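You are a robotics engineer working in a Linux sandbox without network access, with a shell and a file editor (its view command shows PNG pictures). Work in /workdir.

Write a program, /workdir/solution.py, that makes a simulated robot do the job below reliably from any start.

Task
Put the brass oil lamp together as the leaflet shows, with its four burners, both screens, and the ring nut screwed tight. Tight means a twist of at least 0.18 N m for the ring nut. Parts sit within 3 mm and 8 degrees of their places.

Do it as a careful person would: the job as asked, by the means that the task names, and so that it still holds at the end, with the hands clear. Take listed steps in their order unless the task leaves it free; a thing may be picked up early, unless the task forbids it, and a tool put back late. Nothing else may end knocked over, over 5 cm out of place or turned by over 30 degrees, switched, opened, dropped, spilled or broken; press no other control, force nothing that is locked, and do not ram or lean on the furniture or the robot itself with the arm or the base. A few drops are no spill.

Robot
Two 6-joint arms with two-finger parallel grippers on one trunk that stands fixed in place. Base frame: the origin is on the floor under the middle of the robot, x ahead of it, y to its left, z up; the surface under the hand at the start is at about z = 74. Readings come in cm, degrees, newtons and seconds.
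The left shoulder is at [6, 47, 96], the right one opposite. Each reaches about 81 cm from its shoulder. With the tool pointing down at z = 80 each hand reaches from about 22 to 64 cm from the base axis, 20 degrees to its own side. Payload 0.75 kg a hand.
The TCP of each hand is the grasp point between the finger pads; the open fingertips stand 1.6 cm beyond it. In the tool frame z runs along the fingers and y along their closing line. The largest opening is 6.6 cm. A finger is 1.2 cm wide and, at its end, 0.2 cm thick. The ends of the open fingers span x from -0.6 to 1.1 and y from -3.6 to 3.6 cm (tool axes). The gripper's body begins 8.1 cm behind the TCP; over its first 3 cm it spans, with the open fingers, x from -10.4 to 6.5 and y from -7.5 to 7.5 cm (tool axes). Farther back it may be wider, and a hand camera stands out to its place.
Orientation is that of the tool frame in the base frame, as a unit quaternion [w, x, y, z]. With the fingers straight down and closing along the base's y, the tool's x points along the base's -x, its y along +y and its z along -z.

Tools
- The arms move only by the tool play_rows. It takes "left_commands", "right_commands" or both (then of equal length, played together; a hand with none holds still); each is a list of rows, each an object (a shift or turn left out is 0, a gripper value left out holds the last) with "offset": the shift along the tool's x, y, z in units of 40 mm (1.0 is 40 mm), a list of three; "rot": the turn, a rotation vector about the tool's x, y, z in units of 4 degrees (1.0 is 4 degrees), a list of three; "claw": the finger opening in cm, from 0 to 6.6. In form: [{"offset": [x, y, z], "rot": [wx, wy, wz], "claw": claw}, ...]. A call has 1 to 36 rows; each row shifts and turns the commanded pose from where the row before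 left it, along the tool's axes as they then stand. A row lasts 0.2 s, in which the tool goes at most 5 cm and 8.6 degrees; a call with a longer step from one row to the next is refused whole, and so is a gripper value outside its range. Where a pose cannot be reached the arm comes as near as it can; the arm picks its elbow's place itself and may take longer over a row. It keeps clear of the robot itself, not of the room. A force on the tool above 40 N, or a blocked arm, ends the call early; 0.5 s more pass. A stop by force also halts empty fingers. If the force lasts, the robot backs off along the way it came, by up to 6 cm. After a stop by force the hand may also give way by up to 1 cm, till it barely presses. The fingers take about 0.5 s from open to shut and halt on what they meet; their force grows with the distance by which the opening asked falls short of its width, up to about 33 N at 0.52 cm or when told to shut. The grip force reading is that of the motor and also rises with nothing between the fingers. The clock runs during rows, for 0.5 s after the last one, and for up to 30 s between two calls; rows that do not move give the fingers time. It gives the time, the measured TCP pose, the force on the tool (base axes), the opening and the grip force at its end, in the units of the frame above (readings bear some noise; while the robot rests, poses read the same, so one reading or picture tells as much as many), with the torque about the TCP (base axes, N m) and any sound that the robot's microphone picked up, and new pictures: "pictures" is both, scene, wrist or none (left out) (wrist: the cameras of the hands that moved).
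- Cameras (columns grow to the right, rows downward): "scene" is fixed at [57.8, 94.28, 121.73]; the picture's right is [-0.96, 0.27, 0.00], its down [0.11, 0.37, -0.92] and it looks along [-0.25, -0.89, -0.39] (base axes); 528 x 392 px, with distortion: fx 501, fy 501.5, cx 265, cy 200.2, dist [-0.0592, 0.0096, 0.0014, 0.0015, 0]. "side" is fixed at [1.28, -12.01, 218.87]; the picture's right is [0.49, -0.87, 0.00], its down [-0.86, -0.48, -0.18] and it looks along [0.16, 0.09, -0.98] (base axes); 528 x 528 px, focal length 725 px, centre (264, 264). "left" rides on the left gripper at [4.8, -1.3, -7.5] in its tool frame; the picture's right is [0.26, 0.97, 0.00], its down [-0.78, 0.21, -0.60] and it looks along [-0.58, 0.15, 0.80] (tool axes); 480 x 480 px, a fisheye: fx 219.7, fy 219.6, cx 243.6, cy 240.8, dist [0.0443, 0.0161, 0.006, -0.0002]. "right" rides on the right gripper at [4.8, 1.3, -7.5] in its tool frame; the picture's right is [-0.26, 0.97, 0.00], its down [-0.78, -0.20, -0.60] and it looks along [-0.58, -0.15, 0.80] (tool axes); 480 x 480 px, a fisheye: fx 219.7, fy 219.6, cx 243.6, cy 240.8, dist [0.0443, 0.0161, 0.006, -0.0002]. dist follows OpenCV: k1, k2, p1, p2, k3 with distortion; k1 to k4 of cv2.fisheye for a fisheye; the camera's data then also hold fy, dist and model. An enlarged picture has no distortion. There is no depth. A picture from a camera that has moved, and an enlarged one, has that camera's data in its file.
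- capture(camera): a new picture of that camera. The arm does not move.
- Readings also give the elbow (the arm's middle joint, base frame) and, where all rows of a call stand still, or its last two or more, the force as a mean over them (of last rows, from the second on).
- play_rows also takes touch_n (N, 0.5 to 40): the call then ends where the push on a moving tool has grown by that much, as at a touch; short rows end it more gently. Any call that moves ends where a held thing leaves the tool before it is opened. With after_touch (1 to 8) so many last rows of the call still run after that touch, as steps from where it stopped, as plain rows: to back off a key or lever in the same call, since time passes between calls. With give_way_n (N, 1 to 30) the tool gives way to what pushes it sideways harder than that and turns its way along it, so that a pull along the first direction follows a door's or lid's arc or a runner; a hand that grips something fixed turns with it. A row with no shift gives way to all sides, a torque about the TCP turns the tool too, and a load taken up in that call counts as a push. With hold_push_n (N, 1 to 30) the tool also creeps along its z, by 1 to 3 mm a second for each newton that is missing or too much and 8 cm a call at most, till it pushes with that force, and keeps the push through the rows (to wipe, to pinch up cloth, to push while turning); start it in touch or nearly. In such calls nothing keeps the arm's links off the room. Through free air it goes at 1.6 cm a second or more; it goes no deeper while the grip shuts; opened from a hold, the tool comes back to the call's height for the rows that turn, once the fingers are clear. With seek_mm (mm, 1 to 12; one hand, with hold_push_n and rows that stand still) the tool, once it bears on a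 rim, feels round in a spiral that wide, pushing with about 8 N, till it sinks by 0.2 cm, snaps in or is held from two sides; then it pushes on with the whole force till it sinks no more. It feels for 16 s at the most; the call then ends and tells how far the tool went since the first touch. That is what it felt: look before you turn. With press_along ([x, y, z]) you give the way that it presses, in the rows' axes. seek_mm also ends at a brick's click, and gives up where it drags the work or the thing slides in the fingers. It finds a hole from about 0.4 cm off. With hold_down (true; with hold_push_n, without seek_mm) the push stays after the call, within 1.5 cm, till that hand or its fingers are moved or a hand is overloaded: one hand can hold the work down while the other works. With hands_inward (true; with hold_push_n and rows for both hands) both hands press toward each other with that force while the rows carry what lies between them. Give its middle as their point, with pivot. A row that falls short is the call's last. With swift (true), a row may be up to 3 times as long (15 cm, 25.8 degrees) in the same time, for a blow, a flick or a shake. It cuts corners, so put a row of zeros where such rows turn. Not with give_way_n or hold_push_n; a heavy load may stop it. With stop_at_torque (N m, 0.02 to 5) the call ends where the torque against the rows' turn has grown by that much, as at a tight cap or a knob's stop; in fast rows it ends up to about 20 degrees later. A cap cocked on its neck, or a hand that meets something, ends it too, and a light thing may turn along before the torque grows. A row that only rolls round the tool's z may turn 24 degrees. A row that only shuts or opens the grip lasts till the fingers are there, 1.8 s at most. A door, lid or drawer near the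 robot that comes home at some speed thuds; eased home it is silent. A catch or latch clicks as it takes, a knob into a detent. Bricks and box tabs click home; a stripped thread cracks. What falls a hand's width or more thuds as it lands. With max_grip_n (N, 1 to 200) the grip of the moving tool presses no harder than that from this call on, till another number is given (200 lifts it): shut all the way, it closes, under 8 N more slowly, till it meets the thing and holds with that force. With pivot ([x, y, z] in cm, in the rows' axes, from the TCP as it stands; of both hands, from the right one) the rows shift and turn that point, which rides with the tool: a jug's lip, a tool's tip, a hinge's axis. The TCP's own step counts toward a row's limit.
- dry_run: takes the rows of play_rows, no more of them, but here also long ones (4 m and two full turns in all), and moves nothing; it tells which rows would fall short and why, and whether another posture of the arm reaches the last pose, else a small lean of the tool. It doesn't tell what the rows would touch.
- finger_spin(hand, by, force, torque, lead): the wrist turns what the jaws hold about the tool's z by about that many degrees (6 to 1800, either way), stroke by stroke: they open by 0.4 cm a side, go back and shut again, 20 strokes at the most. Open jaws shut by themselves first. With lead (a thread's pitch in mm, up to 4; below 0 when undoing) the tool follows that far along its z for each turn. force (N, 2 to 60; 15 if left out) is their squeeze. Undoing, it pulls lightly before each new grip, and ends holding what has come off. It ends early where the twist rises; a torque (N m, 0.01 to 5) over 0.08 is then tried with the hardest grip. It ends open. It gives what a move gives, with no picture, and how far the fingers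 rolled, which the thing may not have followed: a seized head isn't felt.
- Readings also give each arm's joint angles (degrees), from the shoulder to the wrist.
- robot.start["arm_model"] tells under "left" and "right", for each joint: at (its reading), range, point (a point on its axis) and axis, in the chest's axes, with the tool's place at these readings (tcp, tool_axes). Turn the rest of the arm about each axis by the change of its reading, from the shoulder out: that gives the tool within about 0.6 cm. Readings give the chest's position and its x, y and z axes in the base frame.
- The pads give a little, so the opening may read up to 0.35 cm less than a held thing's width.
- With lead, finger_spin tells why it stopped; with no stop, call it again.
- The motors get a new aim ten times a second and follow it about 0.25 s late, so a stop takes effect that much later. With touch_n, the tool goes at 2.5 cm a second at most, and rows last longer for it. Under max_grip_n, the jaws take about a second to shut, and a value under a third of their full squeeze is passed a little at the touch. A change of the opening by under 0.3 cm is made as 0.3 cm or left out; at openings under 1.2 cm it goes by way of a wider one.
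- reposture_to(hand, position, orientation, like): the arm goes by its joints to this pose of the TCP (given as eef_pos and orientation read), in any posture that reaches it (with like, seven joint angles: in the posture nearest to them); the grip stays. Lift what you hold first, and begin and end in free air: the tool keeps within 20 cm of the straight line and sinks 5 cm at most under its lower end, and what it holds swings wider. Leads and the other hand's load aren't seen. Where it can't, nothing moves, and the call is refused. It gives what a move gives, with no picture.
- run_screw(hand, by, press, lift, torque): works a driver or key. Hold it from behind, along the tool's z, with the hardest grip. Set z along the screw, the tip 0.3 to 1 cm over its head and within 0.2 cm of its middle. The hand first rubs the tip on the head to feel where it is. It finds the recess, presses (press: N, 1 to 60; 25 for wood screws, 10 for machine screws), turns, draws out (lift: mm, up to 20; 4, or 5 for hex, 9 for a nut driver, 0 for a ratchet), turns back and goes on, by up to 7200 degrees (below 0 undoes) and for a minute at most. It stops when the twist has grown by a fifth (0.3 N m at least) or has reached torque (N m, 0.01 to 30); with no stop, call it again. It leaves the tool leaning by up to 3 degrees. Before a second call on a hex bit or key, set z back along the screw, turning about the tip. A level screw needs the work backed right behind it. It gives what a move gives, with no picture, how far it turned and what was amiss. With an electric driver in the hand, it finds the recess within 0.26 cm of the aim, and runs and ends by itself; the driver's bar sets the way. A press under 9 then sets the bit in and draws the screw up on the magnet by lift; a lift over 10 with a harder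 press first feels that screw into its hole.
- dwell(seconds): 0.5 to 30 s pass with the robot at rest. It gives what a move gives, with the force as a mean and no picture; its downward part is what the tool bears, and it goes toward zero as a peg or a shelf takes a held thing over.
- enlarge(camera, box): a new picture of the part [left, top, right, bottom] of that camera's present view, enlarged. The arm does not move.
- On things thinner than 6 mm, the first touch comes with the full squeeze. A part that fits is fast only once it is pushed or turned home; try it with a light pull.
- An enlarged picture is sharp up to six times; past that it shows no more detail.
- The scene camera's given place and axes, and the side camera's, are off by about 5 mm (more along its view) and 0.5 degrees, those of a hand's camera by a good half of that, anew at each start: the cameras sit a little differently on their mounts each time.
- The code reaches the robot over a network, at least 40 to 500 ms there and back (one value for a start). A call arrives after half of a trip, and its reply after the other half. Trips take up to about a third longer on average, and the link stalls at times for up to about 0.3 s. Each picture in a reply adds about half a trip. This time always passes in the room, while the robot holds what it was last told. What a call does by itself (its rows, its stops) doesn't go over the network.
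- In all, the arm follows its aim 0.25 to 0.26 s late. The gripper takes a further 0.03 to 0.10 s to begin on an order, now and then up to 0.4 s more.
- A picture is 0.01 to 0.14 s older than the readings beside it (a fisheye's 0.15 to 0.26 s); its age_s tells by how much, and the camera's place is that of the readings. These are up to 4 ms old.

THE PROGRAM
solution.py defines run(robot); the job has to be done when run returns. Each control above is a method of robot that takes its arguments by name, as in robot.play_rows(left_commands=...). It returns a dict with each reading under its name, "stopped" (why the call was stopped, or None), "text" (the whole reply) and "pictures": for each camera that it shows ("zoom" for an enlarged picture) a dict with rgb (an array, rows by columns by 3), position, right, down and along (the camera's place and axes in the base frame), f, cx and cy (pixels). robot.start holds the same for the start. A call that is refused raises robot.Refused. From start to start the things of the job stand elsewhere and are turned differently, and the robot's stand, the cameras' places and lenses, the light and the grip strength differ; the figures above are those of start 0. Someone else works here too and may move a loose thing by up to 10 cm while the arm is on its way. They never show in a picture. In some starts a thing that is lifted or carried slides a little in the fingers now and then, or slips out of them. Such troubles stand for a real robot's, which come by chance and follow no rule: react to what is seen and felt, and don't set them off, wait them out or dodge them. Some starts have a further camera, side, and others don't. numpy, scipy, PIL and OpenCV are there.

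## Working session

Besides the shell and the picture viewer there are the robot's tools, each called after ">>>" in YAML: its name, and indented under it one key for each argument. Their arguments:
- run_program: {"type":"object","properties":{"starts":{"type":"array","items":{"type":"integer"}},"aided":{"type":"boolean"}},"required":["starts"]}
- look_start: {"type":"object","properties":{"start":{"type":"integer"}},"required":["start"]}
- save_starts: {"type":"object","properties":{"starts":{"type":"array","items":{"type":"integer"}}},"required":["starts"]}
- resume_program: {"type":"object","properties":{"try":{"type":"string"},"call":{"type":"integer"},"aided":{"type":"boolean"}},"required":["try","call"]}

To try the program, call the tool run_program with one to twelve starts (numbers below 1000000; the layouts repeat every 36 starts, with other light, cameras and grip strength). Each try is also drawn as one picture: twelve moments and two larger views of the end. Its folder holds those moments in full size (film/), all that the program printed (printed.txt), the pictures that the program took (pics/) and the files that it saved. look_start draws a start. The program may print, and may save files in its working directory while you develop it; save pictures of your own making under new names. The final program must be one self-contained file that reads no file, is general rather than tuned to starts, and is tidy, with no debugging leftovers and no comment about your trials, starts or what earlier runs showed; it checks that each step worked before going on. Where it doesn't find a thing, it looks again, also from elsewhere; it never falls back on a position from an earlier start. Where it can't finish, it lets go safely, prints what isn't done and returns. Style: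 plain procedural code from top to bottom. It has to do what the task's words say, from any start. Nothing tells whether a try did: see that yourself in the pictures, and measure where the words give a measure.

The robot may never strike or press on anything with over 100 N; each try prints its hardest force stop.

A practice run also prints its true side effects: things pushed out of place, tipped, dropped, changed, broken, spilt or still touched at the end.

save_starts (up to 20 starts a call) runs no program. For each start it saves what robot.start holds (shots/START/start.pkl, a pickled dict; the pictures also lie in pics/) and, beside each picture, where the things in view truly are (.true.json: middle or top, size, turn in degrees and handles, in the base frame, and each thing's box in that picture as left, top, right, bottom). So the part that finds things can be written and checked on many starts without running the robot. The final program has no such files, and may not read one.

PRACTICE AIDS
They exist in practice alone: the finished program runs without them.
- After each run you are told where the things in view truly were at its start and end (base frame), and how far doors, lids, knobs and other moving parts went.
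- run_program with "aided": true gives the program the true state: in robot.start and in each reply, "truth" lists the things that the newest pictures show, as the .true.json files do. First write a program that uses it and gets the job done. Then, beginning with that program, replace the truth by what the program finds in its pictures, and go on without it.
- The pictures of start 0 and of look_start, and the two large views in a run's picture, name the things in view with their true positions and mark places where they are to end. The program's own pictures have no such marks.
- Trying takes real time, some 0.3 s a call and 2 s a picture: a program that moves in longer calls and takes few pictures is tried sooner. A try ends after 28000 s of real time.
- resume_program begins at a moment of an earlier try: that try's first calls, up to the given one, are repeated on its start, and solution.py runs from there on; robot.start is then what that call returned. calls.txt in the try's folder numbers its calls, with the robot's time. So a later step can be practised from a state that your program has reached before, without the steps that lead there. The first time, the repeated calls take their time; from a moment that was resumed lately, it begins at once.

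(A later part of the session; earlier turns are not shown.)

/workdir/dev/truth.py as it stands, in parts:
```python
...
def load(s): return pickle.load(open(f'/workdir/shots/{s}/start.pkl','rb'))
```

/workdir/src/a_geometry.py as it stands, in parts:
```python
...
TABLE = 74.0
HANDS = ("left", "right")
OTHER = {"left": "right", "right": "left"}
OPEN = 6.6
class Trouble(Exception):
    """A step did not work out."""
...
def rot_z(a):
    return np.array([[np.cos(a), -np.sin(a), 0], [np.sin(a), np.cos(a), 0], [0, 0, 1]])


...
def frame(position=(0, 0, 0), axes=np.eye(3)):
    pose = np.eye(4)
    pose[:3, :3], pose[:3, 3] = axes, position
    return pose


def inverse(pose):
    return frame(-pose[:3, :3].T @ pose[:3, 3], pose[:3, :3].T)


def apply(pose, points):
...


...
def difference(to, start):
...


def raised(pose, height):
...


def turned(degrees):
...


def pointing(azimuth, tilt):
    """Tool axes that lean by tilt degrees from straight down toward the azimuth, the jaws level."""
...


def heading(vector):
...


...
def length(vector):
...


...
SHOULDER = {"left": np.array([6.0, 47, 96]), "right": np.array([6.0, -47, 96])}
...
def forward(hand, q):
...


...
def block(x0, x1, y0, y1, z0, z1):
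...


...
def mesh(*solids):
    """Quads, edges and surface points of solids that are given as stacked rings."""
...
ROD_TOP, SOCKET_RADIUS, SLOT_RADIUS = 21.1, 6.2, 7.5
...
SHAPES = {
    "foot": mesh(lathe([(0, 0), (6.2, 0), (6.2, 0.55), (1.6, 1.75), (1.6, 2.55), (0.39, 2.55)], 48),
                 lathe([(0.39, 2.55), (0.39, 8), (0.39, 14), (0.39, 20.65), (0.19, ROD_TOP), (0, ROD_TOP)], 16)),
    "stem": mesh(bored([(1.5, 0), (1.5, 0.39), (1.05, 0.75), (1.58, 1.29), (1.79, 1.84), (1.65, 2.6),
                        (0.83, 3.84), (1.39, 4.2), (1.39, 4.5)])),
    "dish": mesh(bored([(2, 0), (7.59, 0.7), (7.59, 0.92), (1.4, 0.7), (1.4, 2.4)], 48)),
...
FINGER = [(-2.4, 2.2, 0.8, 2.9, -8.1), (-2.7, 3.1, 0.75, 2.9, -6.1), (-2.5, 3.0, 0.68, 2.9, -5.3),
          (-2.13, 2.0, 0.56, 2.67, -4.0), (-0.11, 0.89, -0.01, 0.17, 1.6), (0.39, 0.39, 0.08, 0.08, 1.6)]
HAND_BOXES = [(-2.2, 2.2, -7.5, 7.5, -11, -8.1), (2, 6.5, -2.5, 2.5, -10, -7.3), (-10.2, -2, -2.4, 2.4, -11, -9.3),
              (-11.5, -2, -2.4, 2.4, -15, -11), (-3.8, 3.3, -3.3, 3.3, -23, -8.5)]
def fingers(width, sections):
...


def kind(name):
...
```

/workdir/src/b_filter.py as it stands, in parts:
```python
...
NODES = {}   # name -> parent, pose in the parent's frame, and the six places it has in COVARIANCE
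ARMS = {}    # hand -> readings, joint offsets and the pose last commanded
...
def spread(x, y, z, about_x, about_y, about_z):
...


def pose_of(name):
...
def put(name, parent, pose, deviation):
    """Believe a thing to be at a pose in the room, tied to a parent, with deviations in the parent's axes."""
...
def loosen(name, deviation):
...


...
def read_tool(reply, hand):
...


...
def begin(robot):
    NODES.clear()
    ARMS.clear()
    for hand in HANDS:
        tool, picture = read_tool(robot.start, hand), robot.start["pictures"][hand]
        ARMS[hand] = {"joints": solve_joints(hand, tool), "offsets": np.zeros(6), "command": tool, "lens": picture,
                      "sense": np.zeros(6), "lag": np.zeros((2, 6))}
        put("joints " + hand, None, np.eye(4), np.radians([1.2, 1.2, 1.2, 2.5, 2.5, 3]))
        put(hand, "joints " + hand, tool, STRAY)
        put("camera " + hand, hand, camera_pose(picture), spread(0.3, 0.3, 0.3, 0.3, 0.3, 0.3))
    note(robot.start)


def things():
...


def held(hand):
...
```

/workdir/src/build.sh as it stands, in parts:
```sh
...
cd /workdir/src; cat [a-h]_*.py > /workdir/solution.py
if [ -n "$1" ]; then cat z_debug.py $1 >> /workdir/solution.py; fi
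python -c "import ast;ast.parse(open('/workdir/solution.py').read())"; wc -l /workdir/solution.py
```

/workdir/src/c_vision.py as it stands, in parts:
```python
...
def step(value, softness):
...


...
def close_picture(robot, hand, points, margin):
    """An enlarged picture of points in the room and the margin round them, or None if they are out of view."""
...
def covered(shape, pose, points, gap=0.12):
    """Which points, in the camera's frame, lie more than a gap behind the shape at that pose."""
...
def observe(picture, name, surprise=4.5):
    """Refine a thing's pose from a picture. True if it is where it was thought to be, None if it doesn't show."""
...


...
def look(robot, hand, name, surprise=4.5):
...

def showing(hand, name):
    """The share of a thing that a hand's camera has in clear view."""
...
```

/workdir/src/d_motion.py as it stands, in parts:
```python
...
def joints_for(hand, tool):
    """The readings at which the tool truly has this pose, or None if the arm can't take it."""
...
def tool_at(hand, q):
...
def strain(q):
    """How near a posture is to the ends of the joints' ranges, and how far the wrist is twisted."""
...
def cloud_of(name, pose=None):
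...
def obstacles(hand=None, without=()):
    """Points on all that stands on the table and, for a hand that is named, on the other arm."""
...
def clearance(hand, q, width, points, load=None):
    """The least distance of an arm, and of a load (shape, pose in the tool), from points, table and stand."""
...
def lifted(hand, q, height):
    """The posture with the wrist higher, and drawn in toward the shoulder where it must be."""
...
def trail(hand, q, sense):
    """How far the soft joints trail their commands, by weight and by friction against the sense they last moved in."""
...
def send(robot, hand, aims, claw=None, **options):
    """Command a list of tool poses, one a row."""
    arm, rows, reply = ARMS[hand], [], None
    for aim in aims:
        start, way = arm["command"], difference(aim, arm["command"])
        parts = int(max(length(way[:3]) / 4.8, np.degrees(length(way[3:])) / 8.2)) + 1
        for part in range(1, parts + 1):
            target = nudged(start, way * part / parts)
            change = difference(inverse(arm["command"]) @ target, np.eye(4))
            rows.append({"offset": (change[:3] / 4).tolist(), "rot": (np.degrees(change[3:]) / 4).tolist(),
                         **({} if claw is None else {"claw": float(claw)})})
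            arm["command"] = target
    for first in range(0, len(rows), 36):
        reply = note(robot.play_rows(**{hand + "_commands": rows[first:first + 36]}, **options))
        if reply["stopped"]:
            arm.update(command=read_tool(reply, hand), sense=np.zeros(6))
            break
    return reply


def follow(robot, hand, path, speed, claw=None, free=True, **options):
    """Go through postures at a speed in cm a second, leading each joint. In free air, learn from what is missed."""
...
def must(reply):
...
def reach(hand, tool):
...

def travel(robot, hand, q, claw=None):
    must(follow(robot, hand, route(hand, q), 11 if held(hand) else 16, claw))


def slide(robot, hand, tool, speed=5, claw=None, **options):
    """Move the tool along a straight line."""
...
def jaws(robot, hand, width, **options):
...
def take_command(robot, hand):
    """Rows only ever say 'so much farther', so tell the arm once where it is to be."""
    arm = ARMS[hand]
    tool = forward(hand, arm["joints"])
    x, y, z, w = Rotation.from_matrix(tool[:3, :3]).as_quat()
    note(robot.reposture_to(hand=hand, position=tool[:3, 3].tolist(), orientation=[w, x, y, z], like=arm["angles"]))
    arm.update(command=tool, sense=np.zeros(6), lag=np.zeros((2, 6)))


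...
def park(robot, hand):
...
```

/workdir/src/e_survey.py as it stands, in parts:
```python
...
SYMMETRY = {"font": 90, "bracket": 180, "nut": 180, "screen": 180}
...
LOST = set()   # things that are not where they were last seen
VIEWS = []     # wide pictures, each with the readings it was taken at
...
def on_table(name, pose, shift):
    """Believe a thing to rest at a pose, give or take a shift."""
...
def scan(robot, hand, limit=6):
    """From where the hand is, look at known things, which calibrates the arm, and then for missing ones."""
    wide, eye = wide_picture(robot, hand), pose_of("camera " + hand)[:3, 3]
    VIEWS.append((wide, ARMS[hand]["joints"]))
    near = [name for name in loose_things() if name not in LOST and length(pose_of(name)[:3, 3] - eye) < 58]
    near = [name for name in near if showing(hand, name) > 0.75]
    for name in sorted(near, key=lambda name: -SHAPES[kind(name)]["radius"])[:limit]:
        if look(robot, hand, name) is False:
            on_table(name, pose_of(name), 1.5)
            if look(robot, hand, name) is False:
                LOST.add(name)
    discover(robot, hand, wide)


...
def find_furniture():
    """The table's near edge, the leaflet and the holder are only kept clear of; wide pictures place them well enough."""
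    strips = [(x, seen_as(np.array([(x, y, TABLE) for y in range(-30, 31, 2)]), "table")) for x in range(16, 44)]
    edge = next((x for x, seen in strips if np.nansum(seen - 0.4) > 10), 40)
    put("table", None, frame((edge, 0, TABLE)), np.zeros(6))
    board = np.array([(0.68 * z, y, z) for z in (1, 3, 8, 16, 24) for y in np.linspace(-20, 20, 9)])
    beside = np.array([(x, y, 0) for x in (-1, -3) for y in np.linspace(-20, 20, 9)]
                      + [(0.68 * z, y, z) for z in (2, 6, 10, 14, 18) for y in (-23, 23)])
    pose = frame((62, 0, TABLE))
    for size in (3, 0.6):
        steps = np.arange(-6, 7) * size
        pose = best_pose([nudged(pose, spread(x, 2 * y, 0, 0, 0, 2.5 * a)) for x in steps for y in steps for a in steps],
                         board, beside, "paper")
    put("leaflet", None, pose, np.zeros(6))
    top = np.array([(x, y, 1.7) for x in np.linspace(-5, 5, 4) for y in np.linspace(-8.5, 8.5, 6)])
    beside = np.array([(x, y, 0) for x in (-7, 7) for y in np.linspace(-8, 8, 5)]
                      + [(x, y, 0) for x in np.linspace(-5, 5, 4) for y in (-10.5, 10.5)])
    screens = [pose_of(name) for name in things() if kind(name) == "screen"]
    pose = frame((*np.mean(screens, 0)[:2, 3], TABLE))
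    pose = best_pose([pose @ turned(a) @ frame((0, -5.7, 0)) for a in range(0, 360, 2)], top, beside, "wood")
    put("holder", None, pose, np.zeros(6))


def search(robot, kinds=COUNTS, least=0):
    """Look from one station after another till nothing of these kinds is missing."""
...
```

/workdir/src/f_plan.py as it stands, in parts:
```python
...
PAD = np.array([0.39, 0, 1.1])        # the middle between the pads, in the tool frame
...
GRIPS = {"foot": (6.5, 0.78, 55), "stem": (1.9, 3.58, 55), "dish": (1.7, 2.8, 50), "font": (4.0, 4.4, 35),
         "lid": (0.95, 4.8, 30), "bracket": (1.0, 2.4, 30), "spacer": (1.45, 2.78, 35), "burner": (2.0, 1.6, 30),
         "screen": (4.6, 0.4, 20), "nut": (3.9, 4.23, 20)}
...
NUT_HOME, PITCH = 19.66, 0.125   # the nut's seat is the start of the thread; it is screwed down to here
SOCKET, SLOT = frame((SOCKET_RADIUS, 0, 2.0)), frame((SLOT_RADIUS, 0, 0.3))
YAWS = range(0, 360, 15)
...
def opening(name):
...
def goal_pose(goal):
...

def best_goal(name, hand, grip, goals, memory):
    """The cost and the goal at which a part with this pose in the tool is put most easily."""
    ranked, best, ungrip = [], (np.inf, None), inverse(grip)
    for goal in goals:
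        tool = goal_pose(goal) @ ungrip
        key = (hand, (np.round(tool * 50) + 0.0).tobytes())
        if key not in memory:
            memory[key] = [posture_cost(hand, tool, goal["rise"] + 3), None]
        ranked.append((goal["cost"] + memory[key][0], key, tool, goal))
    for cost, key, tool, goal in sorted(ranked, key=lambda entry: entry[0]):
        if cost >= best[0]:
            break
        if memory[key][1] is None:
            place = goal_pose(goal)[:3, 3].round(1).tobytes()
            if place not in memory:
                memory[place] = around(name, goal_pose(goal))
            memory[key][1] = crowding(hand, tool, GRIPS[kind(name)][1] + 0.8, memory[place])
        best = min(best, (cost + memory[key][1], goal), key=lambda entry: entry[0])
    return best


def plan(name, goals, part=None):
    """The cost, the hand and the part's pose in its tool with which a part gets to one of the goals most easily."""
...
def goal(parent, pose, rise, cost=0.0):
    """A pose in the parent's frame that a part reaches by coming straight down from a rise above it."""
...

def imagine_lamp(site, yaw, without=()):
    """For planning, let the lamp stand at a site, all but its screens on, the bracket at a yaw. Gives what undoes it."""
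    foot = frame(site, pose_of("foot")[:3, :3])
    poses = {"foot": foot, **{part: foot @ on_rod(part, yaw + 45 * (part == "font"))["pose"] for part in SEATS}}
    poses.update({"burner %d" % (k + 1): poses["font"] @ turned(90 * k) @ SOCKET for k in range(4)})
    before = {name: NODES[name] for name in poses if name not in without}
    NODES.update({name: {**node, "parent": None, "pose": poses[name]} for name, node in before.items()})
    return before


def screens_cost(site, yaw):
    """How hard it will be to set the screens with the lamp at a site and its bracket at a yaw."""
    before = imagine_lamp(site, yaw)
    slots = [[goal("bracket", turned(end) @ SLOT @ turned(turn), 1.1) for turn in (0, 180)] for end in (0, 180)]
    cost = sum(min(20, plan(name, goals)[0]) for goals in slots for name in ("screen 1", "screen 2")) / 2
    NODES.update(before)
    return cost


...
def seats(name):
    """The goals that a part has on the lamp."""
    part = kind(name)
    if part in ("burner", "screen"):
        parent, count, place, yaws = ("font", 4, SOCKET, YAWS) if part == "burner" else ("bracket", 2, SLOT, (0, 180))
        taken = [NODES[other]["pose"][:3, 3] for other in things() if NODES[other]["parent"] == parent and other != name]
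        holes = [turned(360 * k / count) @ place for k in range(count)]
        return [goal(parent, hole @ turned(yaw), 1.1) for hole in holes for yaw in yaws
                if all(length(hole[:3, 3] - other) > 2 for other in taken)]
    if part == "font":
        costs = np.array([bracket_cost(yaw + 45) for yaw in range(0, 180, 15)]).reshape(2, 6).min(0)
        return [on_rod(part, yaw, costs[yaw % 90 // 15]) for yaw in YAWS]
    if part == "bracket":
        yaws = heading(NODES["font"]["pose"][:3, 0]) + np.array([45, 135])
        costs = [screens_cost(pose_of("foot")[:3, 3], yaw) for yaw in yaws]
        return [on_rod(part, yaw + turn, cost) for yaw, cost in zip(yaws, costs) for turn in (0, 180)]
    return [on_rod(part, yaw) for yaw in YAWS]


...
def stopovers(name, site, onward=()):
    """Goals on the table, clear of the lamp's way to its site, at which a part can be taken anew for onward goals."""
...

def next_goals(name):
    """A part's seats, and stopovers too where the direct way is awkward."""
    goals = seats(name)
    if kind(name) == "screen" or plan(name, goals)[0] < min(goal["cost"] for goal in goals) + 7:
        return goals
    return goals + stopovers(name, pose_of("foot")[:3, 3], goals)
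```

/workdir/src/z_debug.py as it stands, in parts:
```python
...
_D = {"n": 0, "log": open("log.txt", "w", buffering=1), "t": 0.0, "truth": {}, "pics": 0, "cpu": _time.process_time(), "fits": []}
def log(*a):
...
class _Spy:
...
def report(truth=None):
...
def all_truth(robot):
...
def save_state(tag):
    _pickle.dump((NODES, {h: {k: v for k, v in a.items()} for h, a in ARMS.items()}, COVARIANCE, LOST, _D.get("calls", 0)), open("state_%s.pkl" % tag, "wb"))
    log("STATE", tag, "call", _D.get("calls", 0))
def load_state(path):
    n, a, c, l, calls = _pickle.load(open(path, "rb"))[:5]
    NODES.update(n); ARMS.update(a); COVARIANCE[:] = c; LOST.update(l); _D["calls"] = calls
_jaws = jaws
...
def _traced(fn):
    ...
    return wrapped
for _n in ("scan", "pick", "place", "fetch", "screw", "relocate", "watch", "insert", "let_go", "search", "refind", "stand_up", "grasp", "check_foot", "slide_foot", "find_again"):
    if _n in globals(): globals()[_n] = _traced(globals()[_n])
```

```bash
cd /workdir/src; cp g_handle.py ../dev/g_handle_old.txt; cat > g_handle.py <<'E'


# ---------------------------------------------------------------- taking and putting

SLIDE = spread(0.03, 0.005, 0.03, 0.1, 0.7, 0.1)   # how a part may shift between the pads from one look to the next


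def lose(name):
    on_table(name, pose_of(name), 3)
    LOST.add(name)


def find_again(robot, hand, name):
    """Look for a part that is not where it was: from here, and then from elsewhere."""
    lose(name)
    scan(robot, hand)
    search(robot)


def still_there(robot, hand, name):
    """Look at a loose part, and for it if it has been moved. True if it is about where it was."""
    expected = pose_of(name)
    on_table(name, expected, 0.7)
    if not look(robot, hand, name, 3.2):
        find_again(robot, hand, name)
        return False
    return length(difference(pose_of(name), expected) * (1, 1, 1, 5, 5, 5)) < 1.5


def grasp(robot, name, goals):
    """Shut a hand on a part with a grip that suits one of the goals. Gives the hand, or None if the part has moved."""
    def aim(distance):
        tool = pose_of(name) @ inverse(grip)
        return tool @ frame((0, 0, -distance)) if name == "foot" else raised(tool, distance)

    _, hand, grip = plan(name, goals)
    if hand is None:
        raise Trouble("no hand can take the " + name)
    park(robot, OTHER[hand])
    travel(robot, hand, reach(hand, aim(7)), opening(name))
    if not still_there(robot, hand, name):
        return None
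    for distance in (4.5, 2.5, 1.0):
        must(slide(robot, hand, aim(distance)))
        if distance < 4 and look(robot, hand, name) is False:
            raise Trouble("the %s is not between the fingers" % name)
    for _ in range(3):
        must(slide(robot, hand, aim(0.4)))
        must(slide(robot, hand, aim(0.05)))
        if length(apply(aim(0), PAD) - apply(pose_of(hand), PAD)) < 0.2:
            break
        must(slide(robot, hand, aim(1.0)))
    jaws(robot, hand, 0)
    if abs(ARMS[hand]["width"] + 0.1 - GRIPS[kind(name)][1]) > 0.4:
        raise Trouble("the grip on the %s is amiss" % name)
    centred = inverse(pose_of(hand)) @ pose_of(name)
    centred[1, 3] -= apply(centred, (0, 0, GRIPS[kind(name)][0]))[1]
    put(name, hand, pose_of(hand) @ centred, spread(0.15, 0.04, 0.15, 0.8, 3, 3 if kind(name) in SYMMETRY else 0.8))
    return hand


def gripping(hand):
    return ARMS[hand]["width"] > 0.06


def lift(robot, hand, name):
    """Raise a held part off what it stands on, or off the rod."""
    place = apply(inverse(pose_of("foot")), pose_of(name)[:3, 3])
    height = ROD_TOP + 1.5 - place[2] if length(place[:2]) < 1 else 4
    path = [lifted(hand, ARMS[hand]["joints"], h) for h in np.linspace(0, max(height, 0.5), 12)]
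    must(follow(robot, hand, path, 4))


def check_grip(robot, hand, name):
    """Measure how a part sits in the fingers."""
    for scale in (1, 6, 20, 40):
        if not gripping(hand):
            break
        loosen(name, scale * SLIDE)
        if look(robot, hand, name):
            return
    raise Trouble("the %s has slipped" % name)


def watch(robot, hand, point, sweep):
    """Bring the free hand's camera to see a point from the side, clear of the poses that the working hand will take."""
    worker, mount = OTHER[hand], NODES["camera " + hand]["pose"]
    sight = heading(point - pose_of("camera " + worker)[:3, 3])
    body = mesh(*fingers(ARMS[worker]["width"], FINGER), *[block(*box) for box in HAND_BOXES])
    points = np.concatenate([obstacles(hand)] + [apply(tool, body["cloud"]) for tool in sweep])
    hiding = [(SHAPES[kind(name)], pose_of(name)) for name in things()] + [(body, sweep[0])]
    marks = point + np.array([(0, 0, z) for z in (0.1, 0.5, 1.0)])
    ranked, best = [], (np.inf, None)
    for azimuth in YAWS:
        for dip in (10, 25, 40):
            for distance in (19, 24, 30):
                axes, ray = pointing(azimuth, 65 - dip), pointing(azimuth, 90 - dip)[:, 2]
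                q = joints_for(hand, frame(point - ray * distance - axes @ mount[:3, 3], axes))
                if q is not None:
                    ranked.append((2 * strain(q) + 5 * np.cos(np.radians(azimuth - sight)) ** 2 + distance / 10
                                   + ((dip - 22) / 30) ** 2 + 0.3 * np.abs(q - ARMS[hand]["joints"]).max(), q))
    for cost, q in sorted(ranked, key=lambda entry: entry[0]):
        if cost >= best[0]:
            break
        view = inverse(tool_at(hand, q) @ mount)
        hidden = np.any([covered(shape, view @ pose, apply(view, marks), 1.7) for shape, pose in hiding], 0).mean()
        gap = clearance(hand, q, OPEN, points)
        if gap > 1:
            best = min(best, (cost + 6 * hidden + (4 - min(4, gap)) ** 2, q), key=lambda entry: entry[0])
    if best[1] is not None:
        travel(robot, hand, best[1], OPEN)


def check_lamp(robot, hand):
    """See that the lamp still stands where it stood."""
    expected = pose_of("foot")[:3, 3]
    for shift in (0.3, 1.5):
        loosen("foot", spread(shift, shift, 0, 0, 0, 0))
        if look(robot, hand, "foot") or look(robot, OTHER[hand], "foot"):
            break
    else:
        if not on_lamp("stem"):
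            find_again(robot, hand, "foot")
    if length(pose_of("foot")[:3, 3] - expected) > 2:
        DONE.discard("foot")
        raise Trouble("the lamp has been moved")


def compare(robot, hand, name, parent, point):
    """With both cameras, measure round a point what a held part is to go onto, and the part. True if both were seen."""
    loosen(name, SLIDE)
    seen = []
    for eye in (hand, OTHER[hand]):
        near = cloud_of(name)
        near = near[np.linalg.norm(near - apply(pose_of(name), (0, 0, 1)), axis=1) < 4]
        picture = close_picture(robot, eye, np.r_[near, [point, point - (0, 0, 2)]], 1.0)
        seen.append([bool(observe(picture, thing)) for thing in (parent, name)])
    parent_seen, part_seen = np.any(seen, 0)
    if not part_seen:
        check_grip(robot, hand, name)
    return parent_seen and part_seen


def holding(name, target, height):
    """The tool's pose at which the held part is a height above its goal."""
    return raised(goal_pose(target), height) @ inverse(NODES[name]["pose"])


def off_goal(name, target):
    return difference(pose_of(name), goal_pose(target))


def carry(robot, hand, name, goals):
    """Bring the held part over the easiest of its goals. Gives that goal."""
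    for hover in (3, 1.5):
        target = best_goal(name, hand, NODES[name]["pose"], goals, {}, hover)[1]
        if target is not None:
            travel(robot, hand, reach(hand, holding(name, target, target["rise"] + hover)))
            return target
    raise Trouble("the %s can't be put down as it is held" % name)


def line_up(robot, hand, name, target):
    """Come down in steps till the part hangs just over its rod or hole. Errors are mended on the way down only."""
    parent, rise, limit = target["parent"], target["rise"], 0.05 if kind(name) == "screen" else 0.1
    check_lamp(robot, OTHER[hand])
    if parent != "foot":
        loosen(parent, spread(0, 0, 0, 0, 0, 2))
    compare(robot, hand, name, parent, raised(goal_pose(target), rise)[:3, 3])
    for attempt in range(6):
        for height in (1.4, 0.75, 0.35):
            must(slide(robot, hand, holding(name, target, rise + height)))
            seen = compare(robot, hand, name, parent, raised(goal_pose(target), rise)[:3, 3])
        if seen and length(off_goal(name, target)[:2]) < limit + 0.01 * attempt:
            return
    raise Trouble("the %s can't be lined up" % name)


def lower(robot, hand, name, target):
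    """Lower a part that is lined up, looking on the way. False if it sticks; one that slips out goes on by itself."""
    rise = target["rise"]
    first = max(0.0, rise - 1.5)
    for height in [rise - 0.6, *np.linspace(first, 0, int(first / 5) + 1 + (first > 0))]:
        reply = slide(robot, hand, holding(name, target, height), 3, free=False)
        if not gripping(hand):
            return True
        must(reply)
        compare(robot, hand, name, target["parent"], pose_of(name)[:3, 3])
        off = off_goal(name, target)
        if length(off[:2]) > 0.5 or off[2] > height + (0.9 if height else 0.45):
            return False
    return True


def set_down(robot, hand, name, target):
    for height in (2, 0.8, 0):
        must(slide(robot, hand, holding(name, target, height), 3, free=height > 0))
    let_go(robot, hand, name, target)
    look(robot, hand, name)


def insert(robot, hand, name, target):
    rise = target["rise"]
    watch(robot, OTHER[hand], raised(goal_pose(target), rise)[:3, 3],
          [holding(name, target, height) for height in (rise, rise / 2, 0)])
    for _ in range(5):
        line_up(robot, hand, name, target)
        if lower(robot, hand, name, target):
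            let_go(robot, hand, name, target)
            return confirm(robot, name, target)
        must(slide(robot, hand, raised(pose_of(hand), rise + 1.5 - off_goal(name, target)[2]), 3, free=False))
    raise Trouble("the %s doesn't go into its place" % name)


def back_off(robot, hand):
    q = joints_for(hand, pose_of(hand) @ frame((0, 0, -4)))
    follow(robot, hand, [lifted(hand, ARMS[hand]["joints"], 4) if q is None else q], 5)
    if ARMS[hand]["adrift"]:
        take_command(robot, hand)


def let_go(robot, hand, name, target):
    jaws(robot, hand, min(OPEN, GRIPS[kind(name)][1] + 1))
    pose = goal_pose(target)
    pose = pose @ turned(heading((inverse(pose) @ pose_of(name))[:3, 0]))
    if target["parent"] is None:
        on_table(name, pose, 0.4)
    else:
        put(name, target["parent"], pose, spread(0.05, 0.05, 0.15, 1.5, 1.5, 3 if kind(name) in SYMMETRY else 0.1))
    back_off(robot, hand)


def seen_on_lamp(robot, name):
    """Look at a part on the lamp from where the hands are, and then from elsewhere."""
    if any([look(robot, eye, name) for eye in HANDS if showing(eye, name) > 0.3]):
        return True
    loosen(name, spread(0.1, 0.1, 0.3, 4, 4, 0))
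    for eye in HANDS:
        park(robot, OTHER[eye])
        watch(robot, eye, apply(pose_of(name), SHAPES[kind(name)]["middle"]), [pose_of(OTHER[eye])])
        if look(robot, eye, name):
            return True
    return False


def confirm(robot, name, target):
    """See that a part that was let go sits in its place. If it doesn't, it counts as loose again."""
    if not seen_on_lamp(robot, name):
        if kind(name) in ("burner", "screen", "nut"):   # the others can't leave the rod
            lose(name)
            raise Trouble("the %s is not in its place" % name)
        return
    off = off_goal(name, target)
    if length(off[:3]) > 0.3 or np.degrees(length(off[3:6 if name == "bracket" else 5])) > 5.5:
        on_table(name, pose_of(name), 0.2)
        raise Trouble("the %s doesn't sit right" % name)


def move(robot, name, goals):
    """Take a part and put it at one of the goals, unless it turns out to have been moved."""
    hand = grasp(robot, name, goals)
    if hand is not None:
        lift(robot, hand, name)
        check_grip(robot, hand, name)
        target = carry(robot, hand, name, goals)
        check_grip(robot, hand, name)
        (insert if target["parent"] else set_down)(robot, hand, name, target)


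def slide_foot(robot, site):
    """The foot is more than a hand may lift, so it is drawn over the table by its rod."""
    target = goal(None, frame(site, pose_of("foot")[:3, :3]), 0)
    hand = grasp(robot, "foot", [target])
    if hand is not None:
        tool = frame(pose_of(hand)[:3, 3] + (site - pose_of("foot")[:3, 3]) * (1, 1, 0), pose_of(hand)[:3, :3])
        must(slide(robot, hand, tool, 3, free=False))
        let_go(robot, hand, "foot", goal(None, frame((*pose_of("foot")[:2, 3], TABLE)), 0))
        still_there(robot, hand, "foot")


# ---------------------------------------------------------------- screwing the nut down

RING_TOP = 6.1   # the height on the nut at which the TCP is held to pinch the top of the ring by its faces
TIGHT = 0.38     # N m as read at the wrist, whose friction adds about 0.05


def roll(robot, hand, degrees, sink=0.0, pace=8.0, **options):
    """Turn the last joint alone, by a pace in degrees a row."""
    start, count = ARMS[hand]["command"], int(abs(degrees) / pace) + 1
    return send(robot, hand, [start @ frame((0, 0, sink * share), rot_z(np.radians(degrees * share)))
                              for share in np.arange(1, count + 1) / count], **options)


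def on_ring(hand):
    """The pose in which a hand pinches the ring from straight above, its wrist with room to turn on."""
    nut = NODES["nut"]["pose"]
    for turn in (0, 180):
        tool = pose_of("foot") @ frame((0, 0, nut[2, 3] + RING_TOP), pointing(heading(nut[:3, 0]) + turn, 0))
        q = joints_for(hand, tool)
        if q is not None and -136 < np.degrees(q[5]) < 46:
            return tool
    raise Trouble("the nut is beyond the %s arm" % hand)


def measure_nut(robot):
    loosen("foot", spread(0.08, 0.08, 0, 0, 0, 0))
    for eye in HANDS:
        observe(close_picture(robot, eye, cloud_of("nut"), 1.0), "nut")


def stroke(robot, hand):
    """Pinch the ring, turn it by about half a turn and let go. True if it has come tight."""
    jaws(robot, hand, 0)
    if not 0.35 < ARMS[hand]["width"] < 1.2:
        raise Trouble("the grip on the nut's ring is amiss")
    start, twist = np.degrees(ARMS[hand]["joints"][5]), 0.0
    if roll(robot, hand, 90 - start, 0.1, stop_at_torque=0.2)["stopped"]:
        for _ in range(12):
            twist = roll(robot, hand, 4, pace=2.1)[hand + "_torque"][2]
            if twist > TIGHT:
                break
    turn = np.degrees(ARMS[hand]["joints"][5]) - start
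    jaws(robot, hand, 5.8)
    NODES["nut"]["pose"] = raised(NODES["nut"]["pose"], -PITCH * turn / 360) @ turned(-turn)
    loosen("nut", spread(0, 0, 0.04, 0, 0, 6))
    return twist > TIGHT


def screw(robot):
    hand = min(HANDS, key=lambda hand: length((pose_of("foot")[:3, 3] - SHOULDER[hand])[:2]))
    if not seen_on_lamp(robot, "nut"):
        lose("nut")
        raise Trouble("the nut is not on the rod")
    park(robot, OTHER[hand])
    travel(robot, hand, reach(hand, raised(on_ring(hand), 3)), 5.8)
    watch(robot, OTHER[hand], apply(pose_of("nut"), (0, 0, 1)), [on_ring(hand) @ turned(a) for a in range(0, 360, 45)])
    for _ in range(22):
        measure_nut(robot)
        off = difference(pose_of(hand), on_ring(hand))
        if length(off[:2]) > 0.2 or abs(off[2]) > 0.5 or abs(off[5]) > 0.1:
            for height in (0.6, 0):
                must(slide(robot, hand, raised(on_ring(hand), height)))
        if stroke(robot, hand):
            break
        if ARMS[hand]["adrift"]:
            take_command(robot, hand)
        must(roll(robot, hand, -180, -0.04))
    else:
        raise Trouble("the nut doesn't come tight")
    measure_nut(robot)
    back_off(robot, hand)
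    if NODES["nut"]["pose"][2, 3] > NUT_HOME + 0.3:
        raise Trouble("the nut jams above its seat")
E
cat > h_main.py <<'E'


# ---------------------------------------------------------------- the job

BURNERS, SCREENS = ["burner %d" % k for k in (1, 2, 3, 4)], ["screen 1", "screen 2"]
STEPS = ["survey", "foot", "stem", "dish", "font", *BURNERS, "lid", "bracket", "spacer", "nut", "tightening",
         *SCREENS, "inspection"]
DONE = set()   # the steps, other than putting a part on, that are done


def on_lamp(name):
    return name in NODES and NODES[name]["parent"] in ("foot", "font", "bracket")


def steps_left():
    return [name for name in STEPS if name not in DONE and not on_lamp(name)]


def set_foot(robot):
    """Bring the foot to where the lamp can be built, first moving aside what is in the way."""
    site, blockers = lamp_site()
    if on_lamp("stem") or not blockers and length(site - pose_of("foot")[:3, 3]) < 1:
        DONE.add("foot")
    elif blockers:
        move(robot, blockers[0], stopovers(blockers[0], site))
    else:
        slide_foot(robot, site)


def inspect(robot):
    """See that nothing has fallen out since it was put in, and that the bracket lies between the spouts."""
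    for name in ("font", "bracket"):
        loosen(name, spread(0, 0, 0, 0, 0, 1.5))
    for name in ["bracket", *SCREENS, *BURNERS]:
        if not seen_on_lamp(robot, name) and name != "bracket":
            lose(name)
            raise Trouble("the %s is no longer in its place" % name)
    if abs(heading((inverse(pose_of("font")) @ pose_of("bracket"))[:3, 0]) % 90 - 45) > 8:
        print("not done: the bracket has turned from its place between the spouts")


def work_on(robot, name):
    """Take the next move toward a step."""
    if name in ("survey", "tightening", "inspection"):
        {"survey": survey, "tightening": screw, "inspection": inspect}[name](robot)
        DONE.add(name)
    elif LOST:
        search(robot)
    elif name == "foot":
        set_foot(robot)
    else:
        alike = [other for other in steps_left() if kind(other) == kind(name)]
        if len(alike) > 1:
            name = min(alike, key=lambda other: plan(other, seats(other))[0])
        move(robot, name, next_goals(name))


def free_hand(robot, hand):
    """After trouble, set down what a hand still holds, open it and draw it back."""
    name = held(hand)
    if name not in (None, "foot") and gripping(hand):
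        lift(robot, hand, name)
        take_command(robot, hand)
        park(robot, OTHER[hand])
        goals = stopovers(name, pose_of("foot")[:3, 3])
        goals += [goal(None, as_held(name, other["pose"]), 1, other["cost"] + 50) for other in goals]
        return set_down(robot, hand, name, carry(robot, hand, name, goals))
    jaws(robot, hand, min(OPEN, max(ARMS[hand]["width"], 2) + 1))
    if name is not None:
        lose(name)
    back_off(robot, hand)


def recover(robot):
    for hand in sorted(HANDS, key=lambda hand: held(hand) is not None):
        for _ in range(3):
            try:
                if held(hand) or not held(OTHER[hand]):
                    free_hand(robot, hand)
                break
            except (Trouble, robot.Refused) as trouble:
                print(trouble)


def work(robot):
    setbacks = 0
    for _ in range(70):
        if not steps_left() or setbacks > 12:
            break
        try:
            work_on(robot, steps_left()[0])
        except (Trouble, robot.Refused) as trouble:
            print(trouble)
            setbacks += 1
            recover(robot)
    for hand in HANDS:
        try:
            park(robot, hand)
        except (Trouble, robot.Refused) as trouble:
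            print(trouble)
    print("not done: " + ", ".join(steps_left()) if steps_left() else "the lamp is put together")


def run(robot):
    DONE.clear()
    LOST.clear()
    begin(robot)
    work(robot)
E
python - <<'E'
s=open('f_plan.py').read()
s=s.replace('''def best_goal(name, hand, grip, goals, memory):''','''def best_goal(name, hand, grip, goals, memory, hover=3):''')
s=s.replace('goal["rise"] + 3), None]','goal["rise"] + hover), None]')
s=s.replace('''    if part in ("burner", "screen"):
        parent, count, place, yaws = ("font", 4, SOCKET, YAWS) if part == "burner" else ("bracket", 2, SLOT, (0, 180))
        taken = [NODES[other]["pose"][:3, 3] for other in things() if NODES[other]["parent"] == parent and other != name]
        holes = [turned(360 * k / count) @ place for k in range(count)]
        return [goal(parent, hole @ turned(yaw), 1.1) for hole in holes for yaw in yaws
                if all(length(hole[:3, 3] - other) > 2 for other in taken)]
''','''    if part == "burner":
        return [goal("font", hole @ turned(yaw), 1.1) for hole in free_holes("font", SOCKET, 4) for yaw in YAWS]
    if part == "screen":
        holes, other = free_holes("bracket", SLOT, 2), "screen 2" if name == "screen 1" else "screen 1"
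        costs = [min(30, plan(other, in_slot(hole))[0]) for hole in holes[::-1]] if len(holes) == 2 else [0]
        return [target for hole, cost in zip(holes, costs) for target in in_slot(hole, cost)]
''')
s=s.replace('''def imagine_lamp(''','''def in_slot(hole, cost=0.0):
    return [goal("bracket", hole @ turned(yaw), 1.1, cost) for yaw in (0, 180)]


def free_holes(parent, first, count):
    taken = [NODES[name]["pose"][:3, 3] for name in things() if NODES[name]["parent"] == parent]
    holes = [turned(360 * k / count) @ first for k in range(count)]
    return [hole for hole in holes if all(length(hole[:3, 3] - place) > 2 for place in taken)]


def imagine_lamp(''')
s=s.replace('''    slots = [[goal("bracket", turned(end) @ SLOT @ turned(turn), 1.1) for turn in (0, 180)] for end in (0, 180)]
''','''    slots = [in_slot(turned(end) @ SLOT) for end in (0, 180)]
''')
s=s.replace('''def next_goals(name):''','''def as_held(name, pose):
    """A pose on the table, at the place and yaw of another, in which a part leans as it does now."""
    axes = rot_z(np.radians(heading(pose[:3, 0]))) @ pose_of(name)[:3, :3]
    return frame((*pose[:2, 3], TABLE - (SHAPES[kind(name)]["vertices"] @ axes[2]).min()), axes)


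def next_goals(name):''')
open('f_plan.py','w').write(s)
s=open('d_motion.py').read()
s=s.replace('arm.update(command=read_tool(reply, hand), sense=np.zeros(6))','arm.update(command=read_tool(reply, hand), sense=np.zeros(6), adrift=True)')
s=s.replace('''    """Rows only ever say 'so much farther', so tell the arm once where it is to be."""
    arm = ARMS[hand]
    tool = forward(hand, arm["joints"])''','''    """Rows only ever say 'so much farther', so at the outset and after a stop, tell the arm where it is to be."""
    arm = ARMS[hand]
    tool = forward(hand, arm["joints"] + trail(hand, arm["joints"], 0))''')
s=s.replace('arm.update(command=tool, sense=np.zeros(6), lag=np.zeros((2, 6)))','arm.update(command=tool, sense=np.zeros(6), lag=np.zeros((2, 6)), adrift=False)')
s=s.replace('''def travel(robot, hand, q, claw=None):
''','''def travel(robot, hand, q, claw=None):
''')
open('d_motion.py','w').write(s)
s=open('b_filter.py').read()
s=s.replace('"sense": np.zeros(6), "lag": np.zeros((2, 6))}','"sense": np.zeros(6), "lag": np.zeros((2, 6)), "adrift": True}')
open('b_filter.py','w').write(s)
s=open('e_survey.py').read()
s=s.replace('''    VIEWS.append((wide, ARMS[hand]["joints"]))
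''','''    if "holder" not in NODES:
        VIEWS.append((wide, ARMS[hand]["joints"]))
''')
s=s.replace('''    put("holder", None, pose, np.zeros(6))
''','''    put("holder", None, pose, np.zeros(6))
    VIEWS.clear()
''')
open('e_survey.py','w').write(s)
s=open('z_debug.py').read()
s=s.replace('COVARIANCE, LOST, _D.get("calls", 0)), open','COVARIANCE, LOST, _D.get("calls", 0), DONE), open')
s=s.replace('''    n, a, c, l, calls = _pickle.load(open(path, "rb"))[:5]
''','''    n, a, c, l, calls, done = _pickle.load(open(path, "rb")); DONE.update(done)
''')
a=s.index('for _n in (')
s=s[:a]+'''for _n in ("scan", "move", "screw", "watch", "insert", "set_down", "let_go", "search", "grasp", "slide_foot", "find_again", "free_hand", "inspect", "confirm", "lose", "take_command", "check_lamp"):
    if _n in globals(): globals()[_n] = _traced(globals()[_n])
_off_goal = off_goal
def off_goal(name, target):
    o = _off_goal(name, target); log("  off", name, o[:3], np.degrees(o[3:])); return o
_stroke = stroke
def stroke(robot, hand):
    o = difference(pose_of(hand), on_ring(hand)); r = _stroke(robot, hand)
    log("  stroke: hand off", o[:3], "nut above home %.2f" % (NODES["nut"]["pose"][2, 3] - NUT_HOME), r); return r
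_roll = roll
def roll(robot, hand, degrees, *a, **k):
    r = _roll(robot, hand, degrees, *a, **k)
    if degrees > 0: log("  roll %.0f" % degrees, r[hand + "_torque"], r[hand + "_gripper_width"])
    return r
_lamp_site = lamp_site
def lamp_site():
    r = _lamp_site(); log("site", r, "foot", pose_of("foot")[:3, 3]); return r
_work_on = work_on
def work_on(robot, name):
    _D["step"] = _D.get("step", 0) + 1
    if name != "survey": save_state("%02d%s" % (_D["step"], name.replace(" ", "")))
    log("== work_on", name, "cpu %.0f" % (_time.process_time() - _D["cpu"]))
    try: _work_on(robot, name)
    except Trouble as e: log("== TROUBLE", e); raise
    if name == "survey": report(robot.start.get("truth"))
'''
open('z_debug.py','w').write(s)
E
cat > x_run.py <<'E'
_run = run
def run(robot):
    robot = _Spy(robot)
    try: _run(robot)
    except Exception: print(_tb.format_exc()[-700:]); log(_tb.format_exc())
    report(all_truth(robot))
    print("t", _D["t"], "pics", _D["pics"], "cpu %.0f" % (_time.process_time() - _D["cpu"]))
E
./build.sh x_run.py; cd ../dev; cat > p1.py.new <<'E'
E
rm p1.py.new; (for s in "2 5 19 20 22" "23 27 25 6 4"; do python p1.py $s > p_$(echo $s | cut -c1-2 | tr -d ' ').txt 2>&1 & done; wait; cat p_2.txt p_23.txt)
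```

```text
1904 /workdir/solution.py
2 [38. 10.] 97s dish l 6.0(2.7); bracket r 8.4(2.4); nut r 19.6(11.7)
5 [47.  5.] 52s nut r 7.5(2.5) @44,-33; foot r 3.7(2.1) @35,8; burner 3 l 6.1(0.6); bracket r 6.4(2.5)
19 [41.  8.] 63s foot r 3.9(2.1) @34,10; stem l 7.1(2.6)
20 [42.  6.] 42s spacer r 1.3(0.5) @52,-21; burner 1 l 0.6(0.1) @41,24; foot r 3.8(2.0) @36,8; stem l 6.4(2.4); dish l 6.1(2.5)
22 [37.  3.] 63s foot l 4.8(2.7) @31,4; bracket r 7.2(2.7)
23 [30.  5.] 33s 
27 [35. 10.] 75s bracket r 13.0(4.6)
25 [50.  6.] 129s stem l 2.0(0.1) @50,18; foot r 3.7(2.3) @35,8; stem l 9.1(4.2); bracket r 8.0(2.1); spacer r 13.8(1.1)
6 [46.  5.] 69s foot r 4.0(2.4) @33,4; bracket r 16.4(2.7); nut r 13.5(8.6)
4 [49.  1.] 43s bracket l 5.7(1.8) @55,50; stem r 1.7(0.2) @56,-33; foot r 4.0(2.3) @33,6
```

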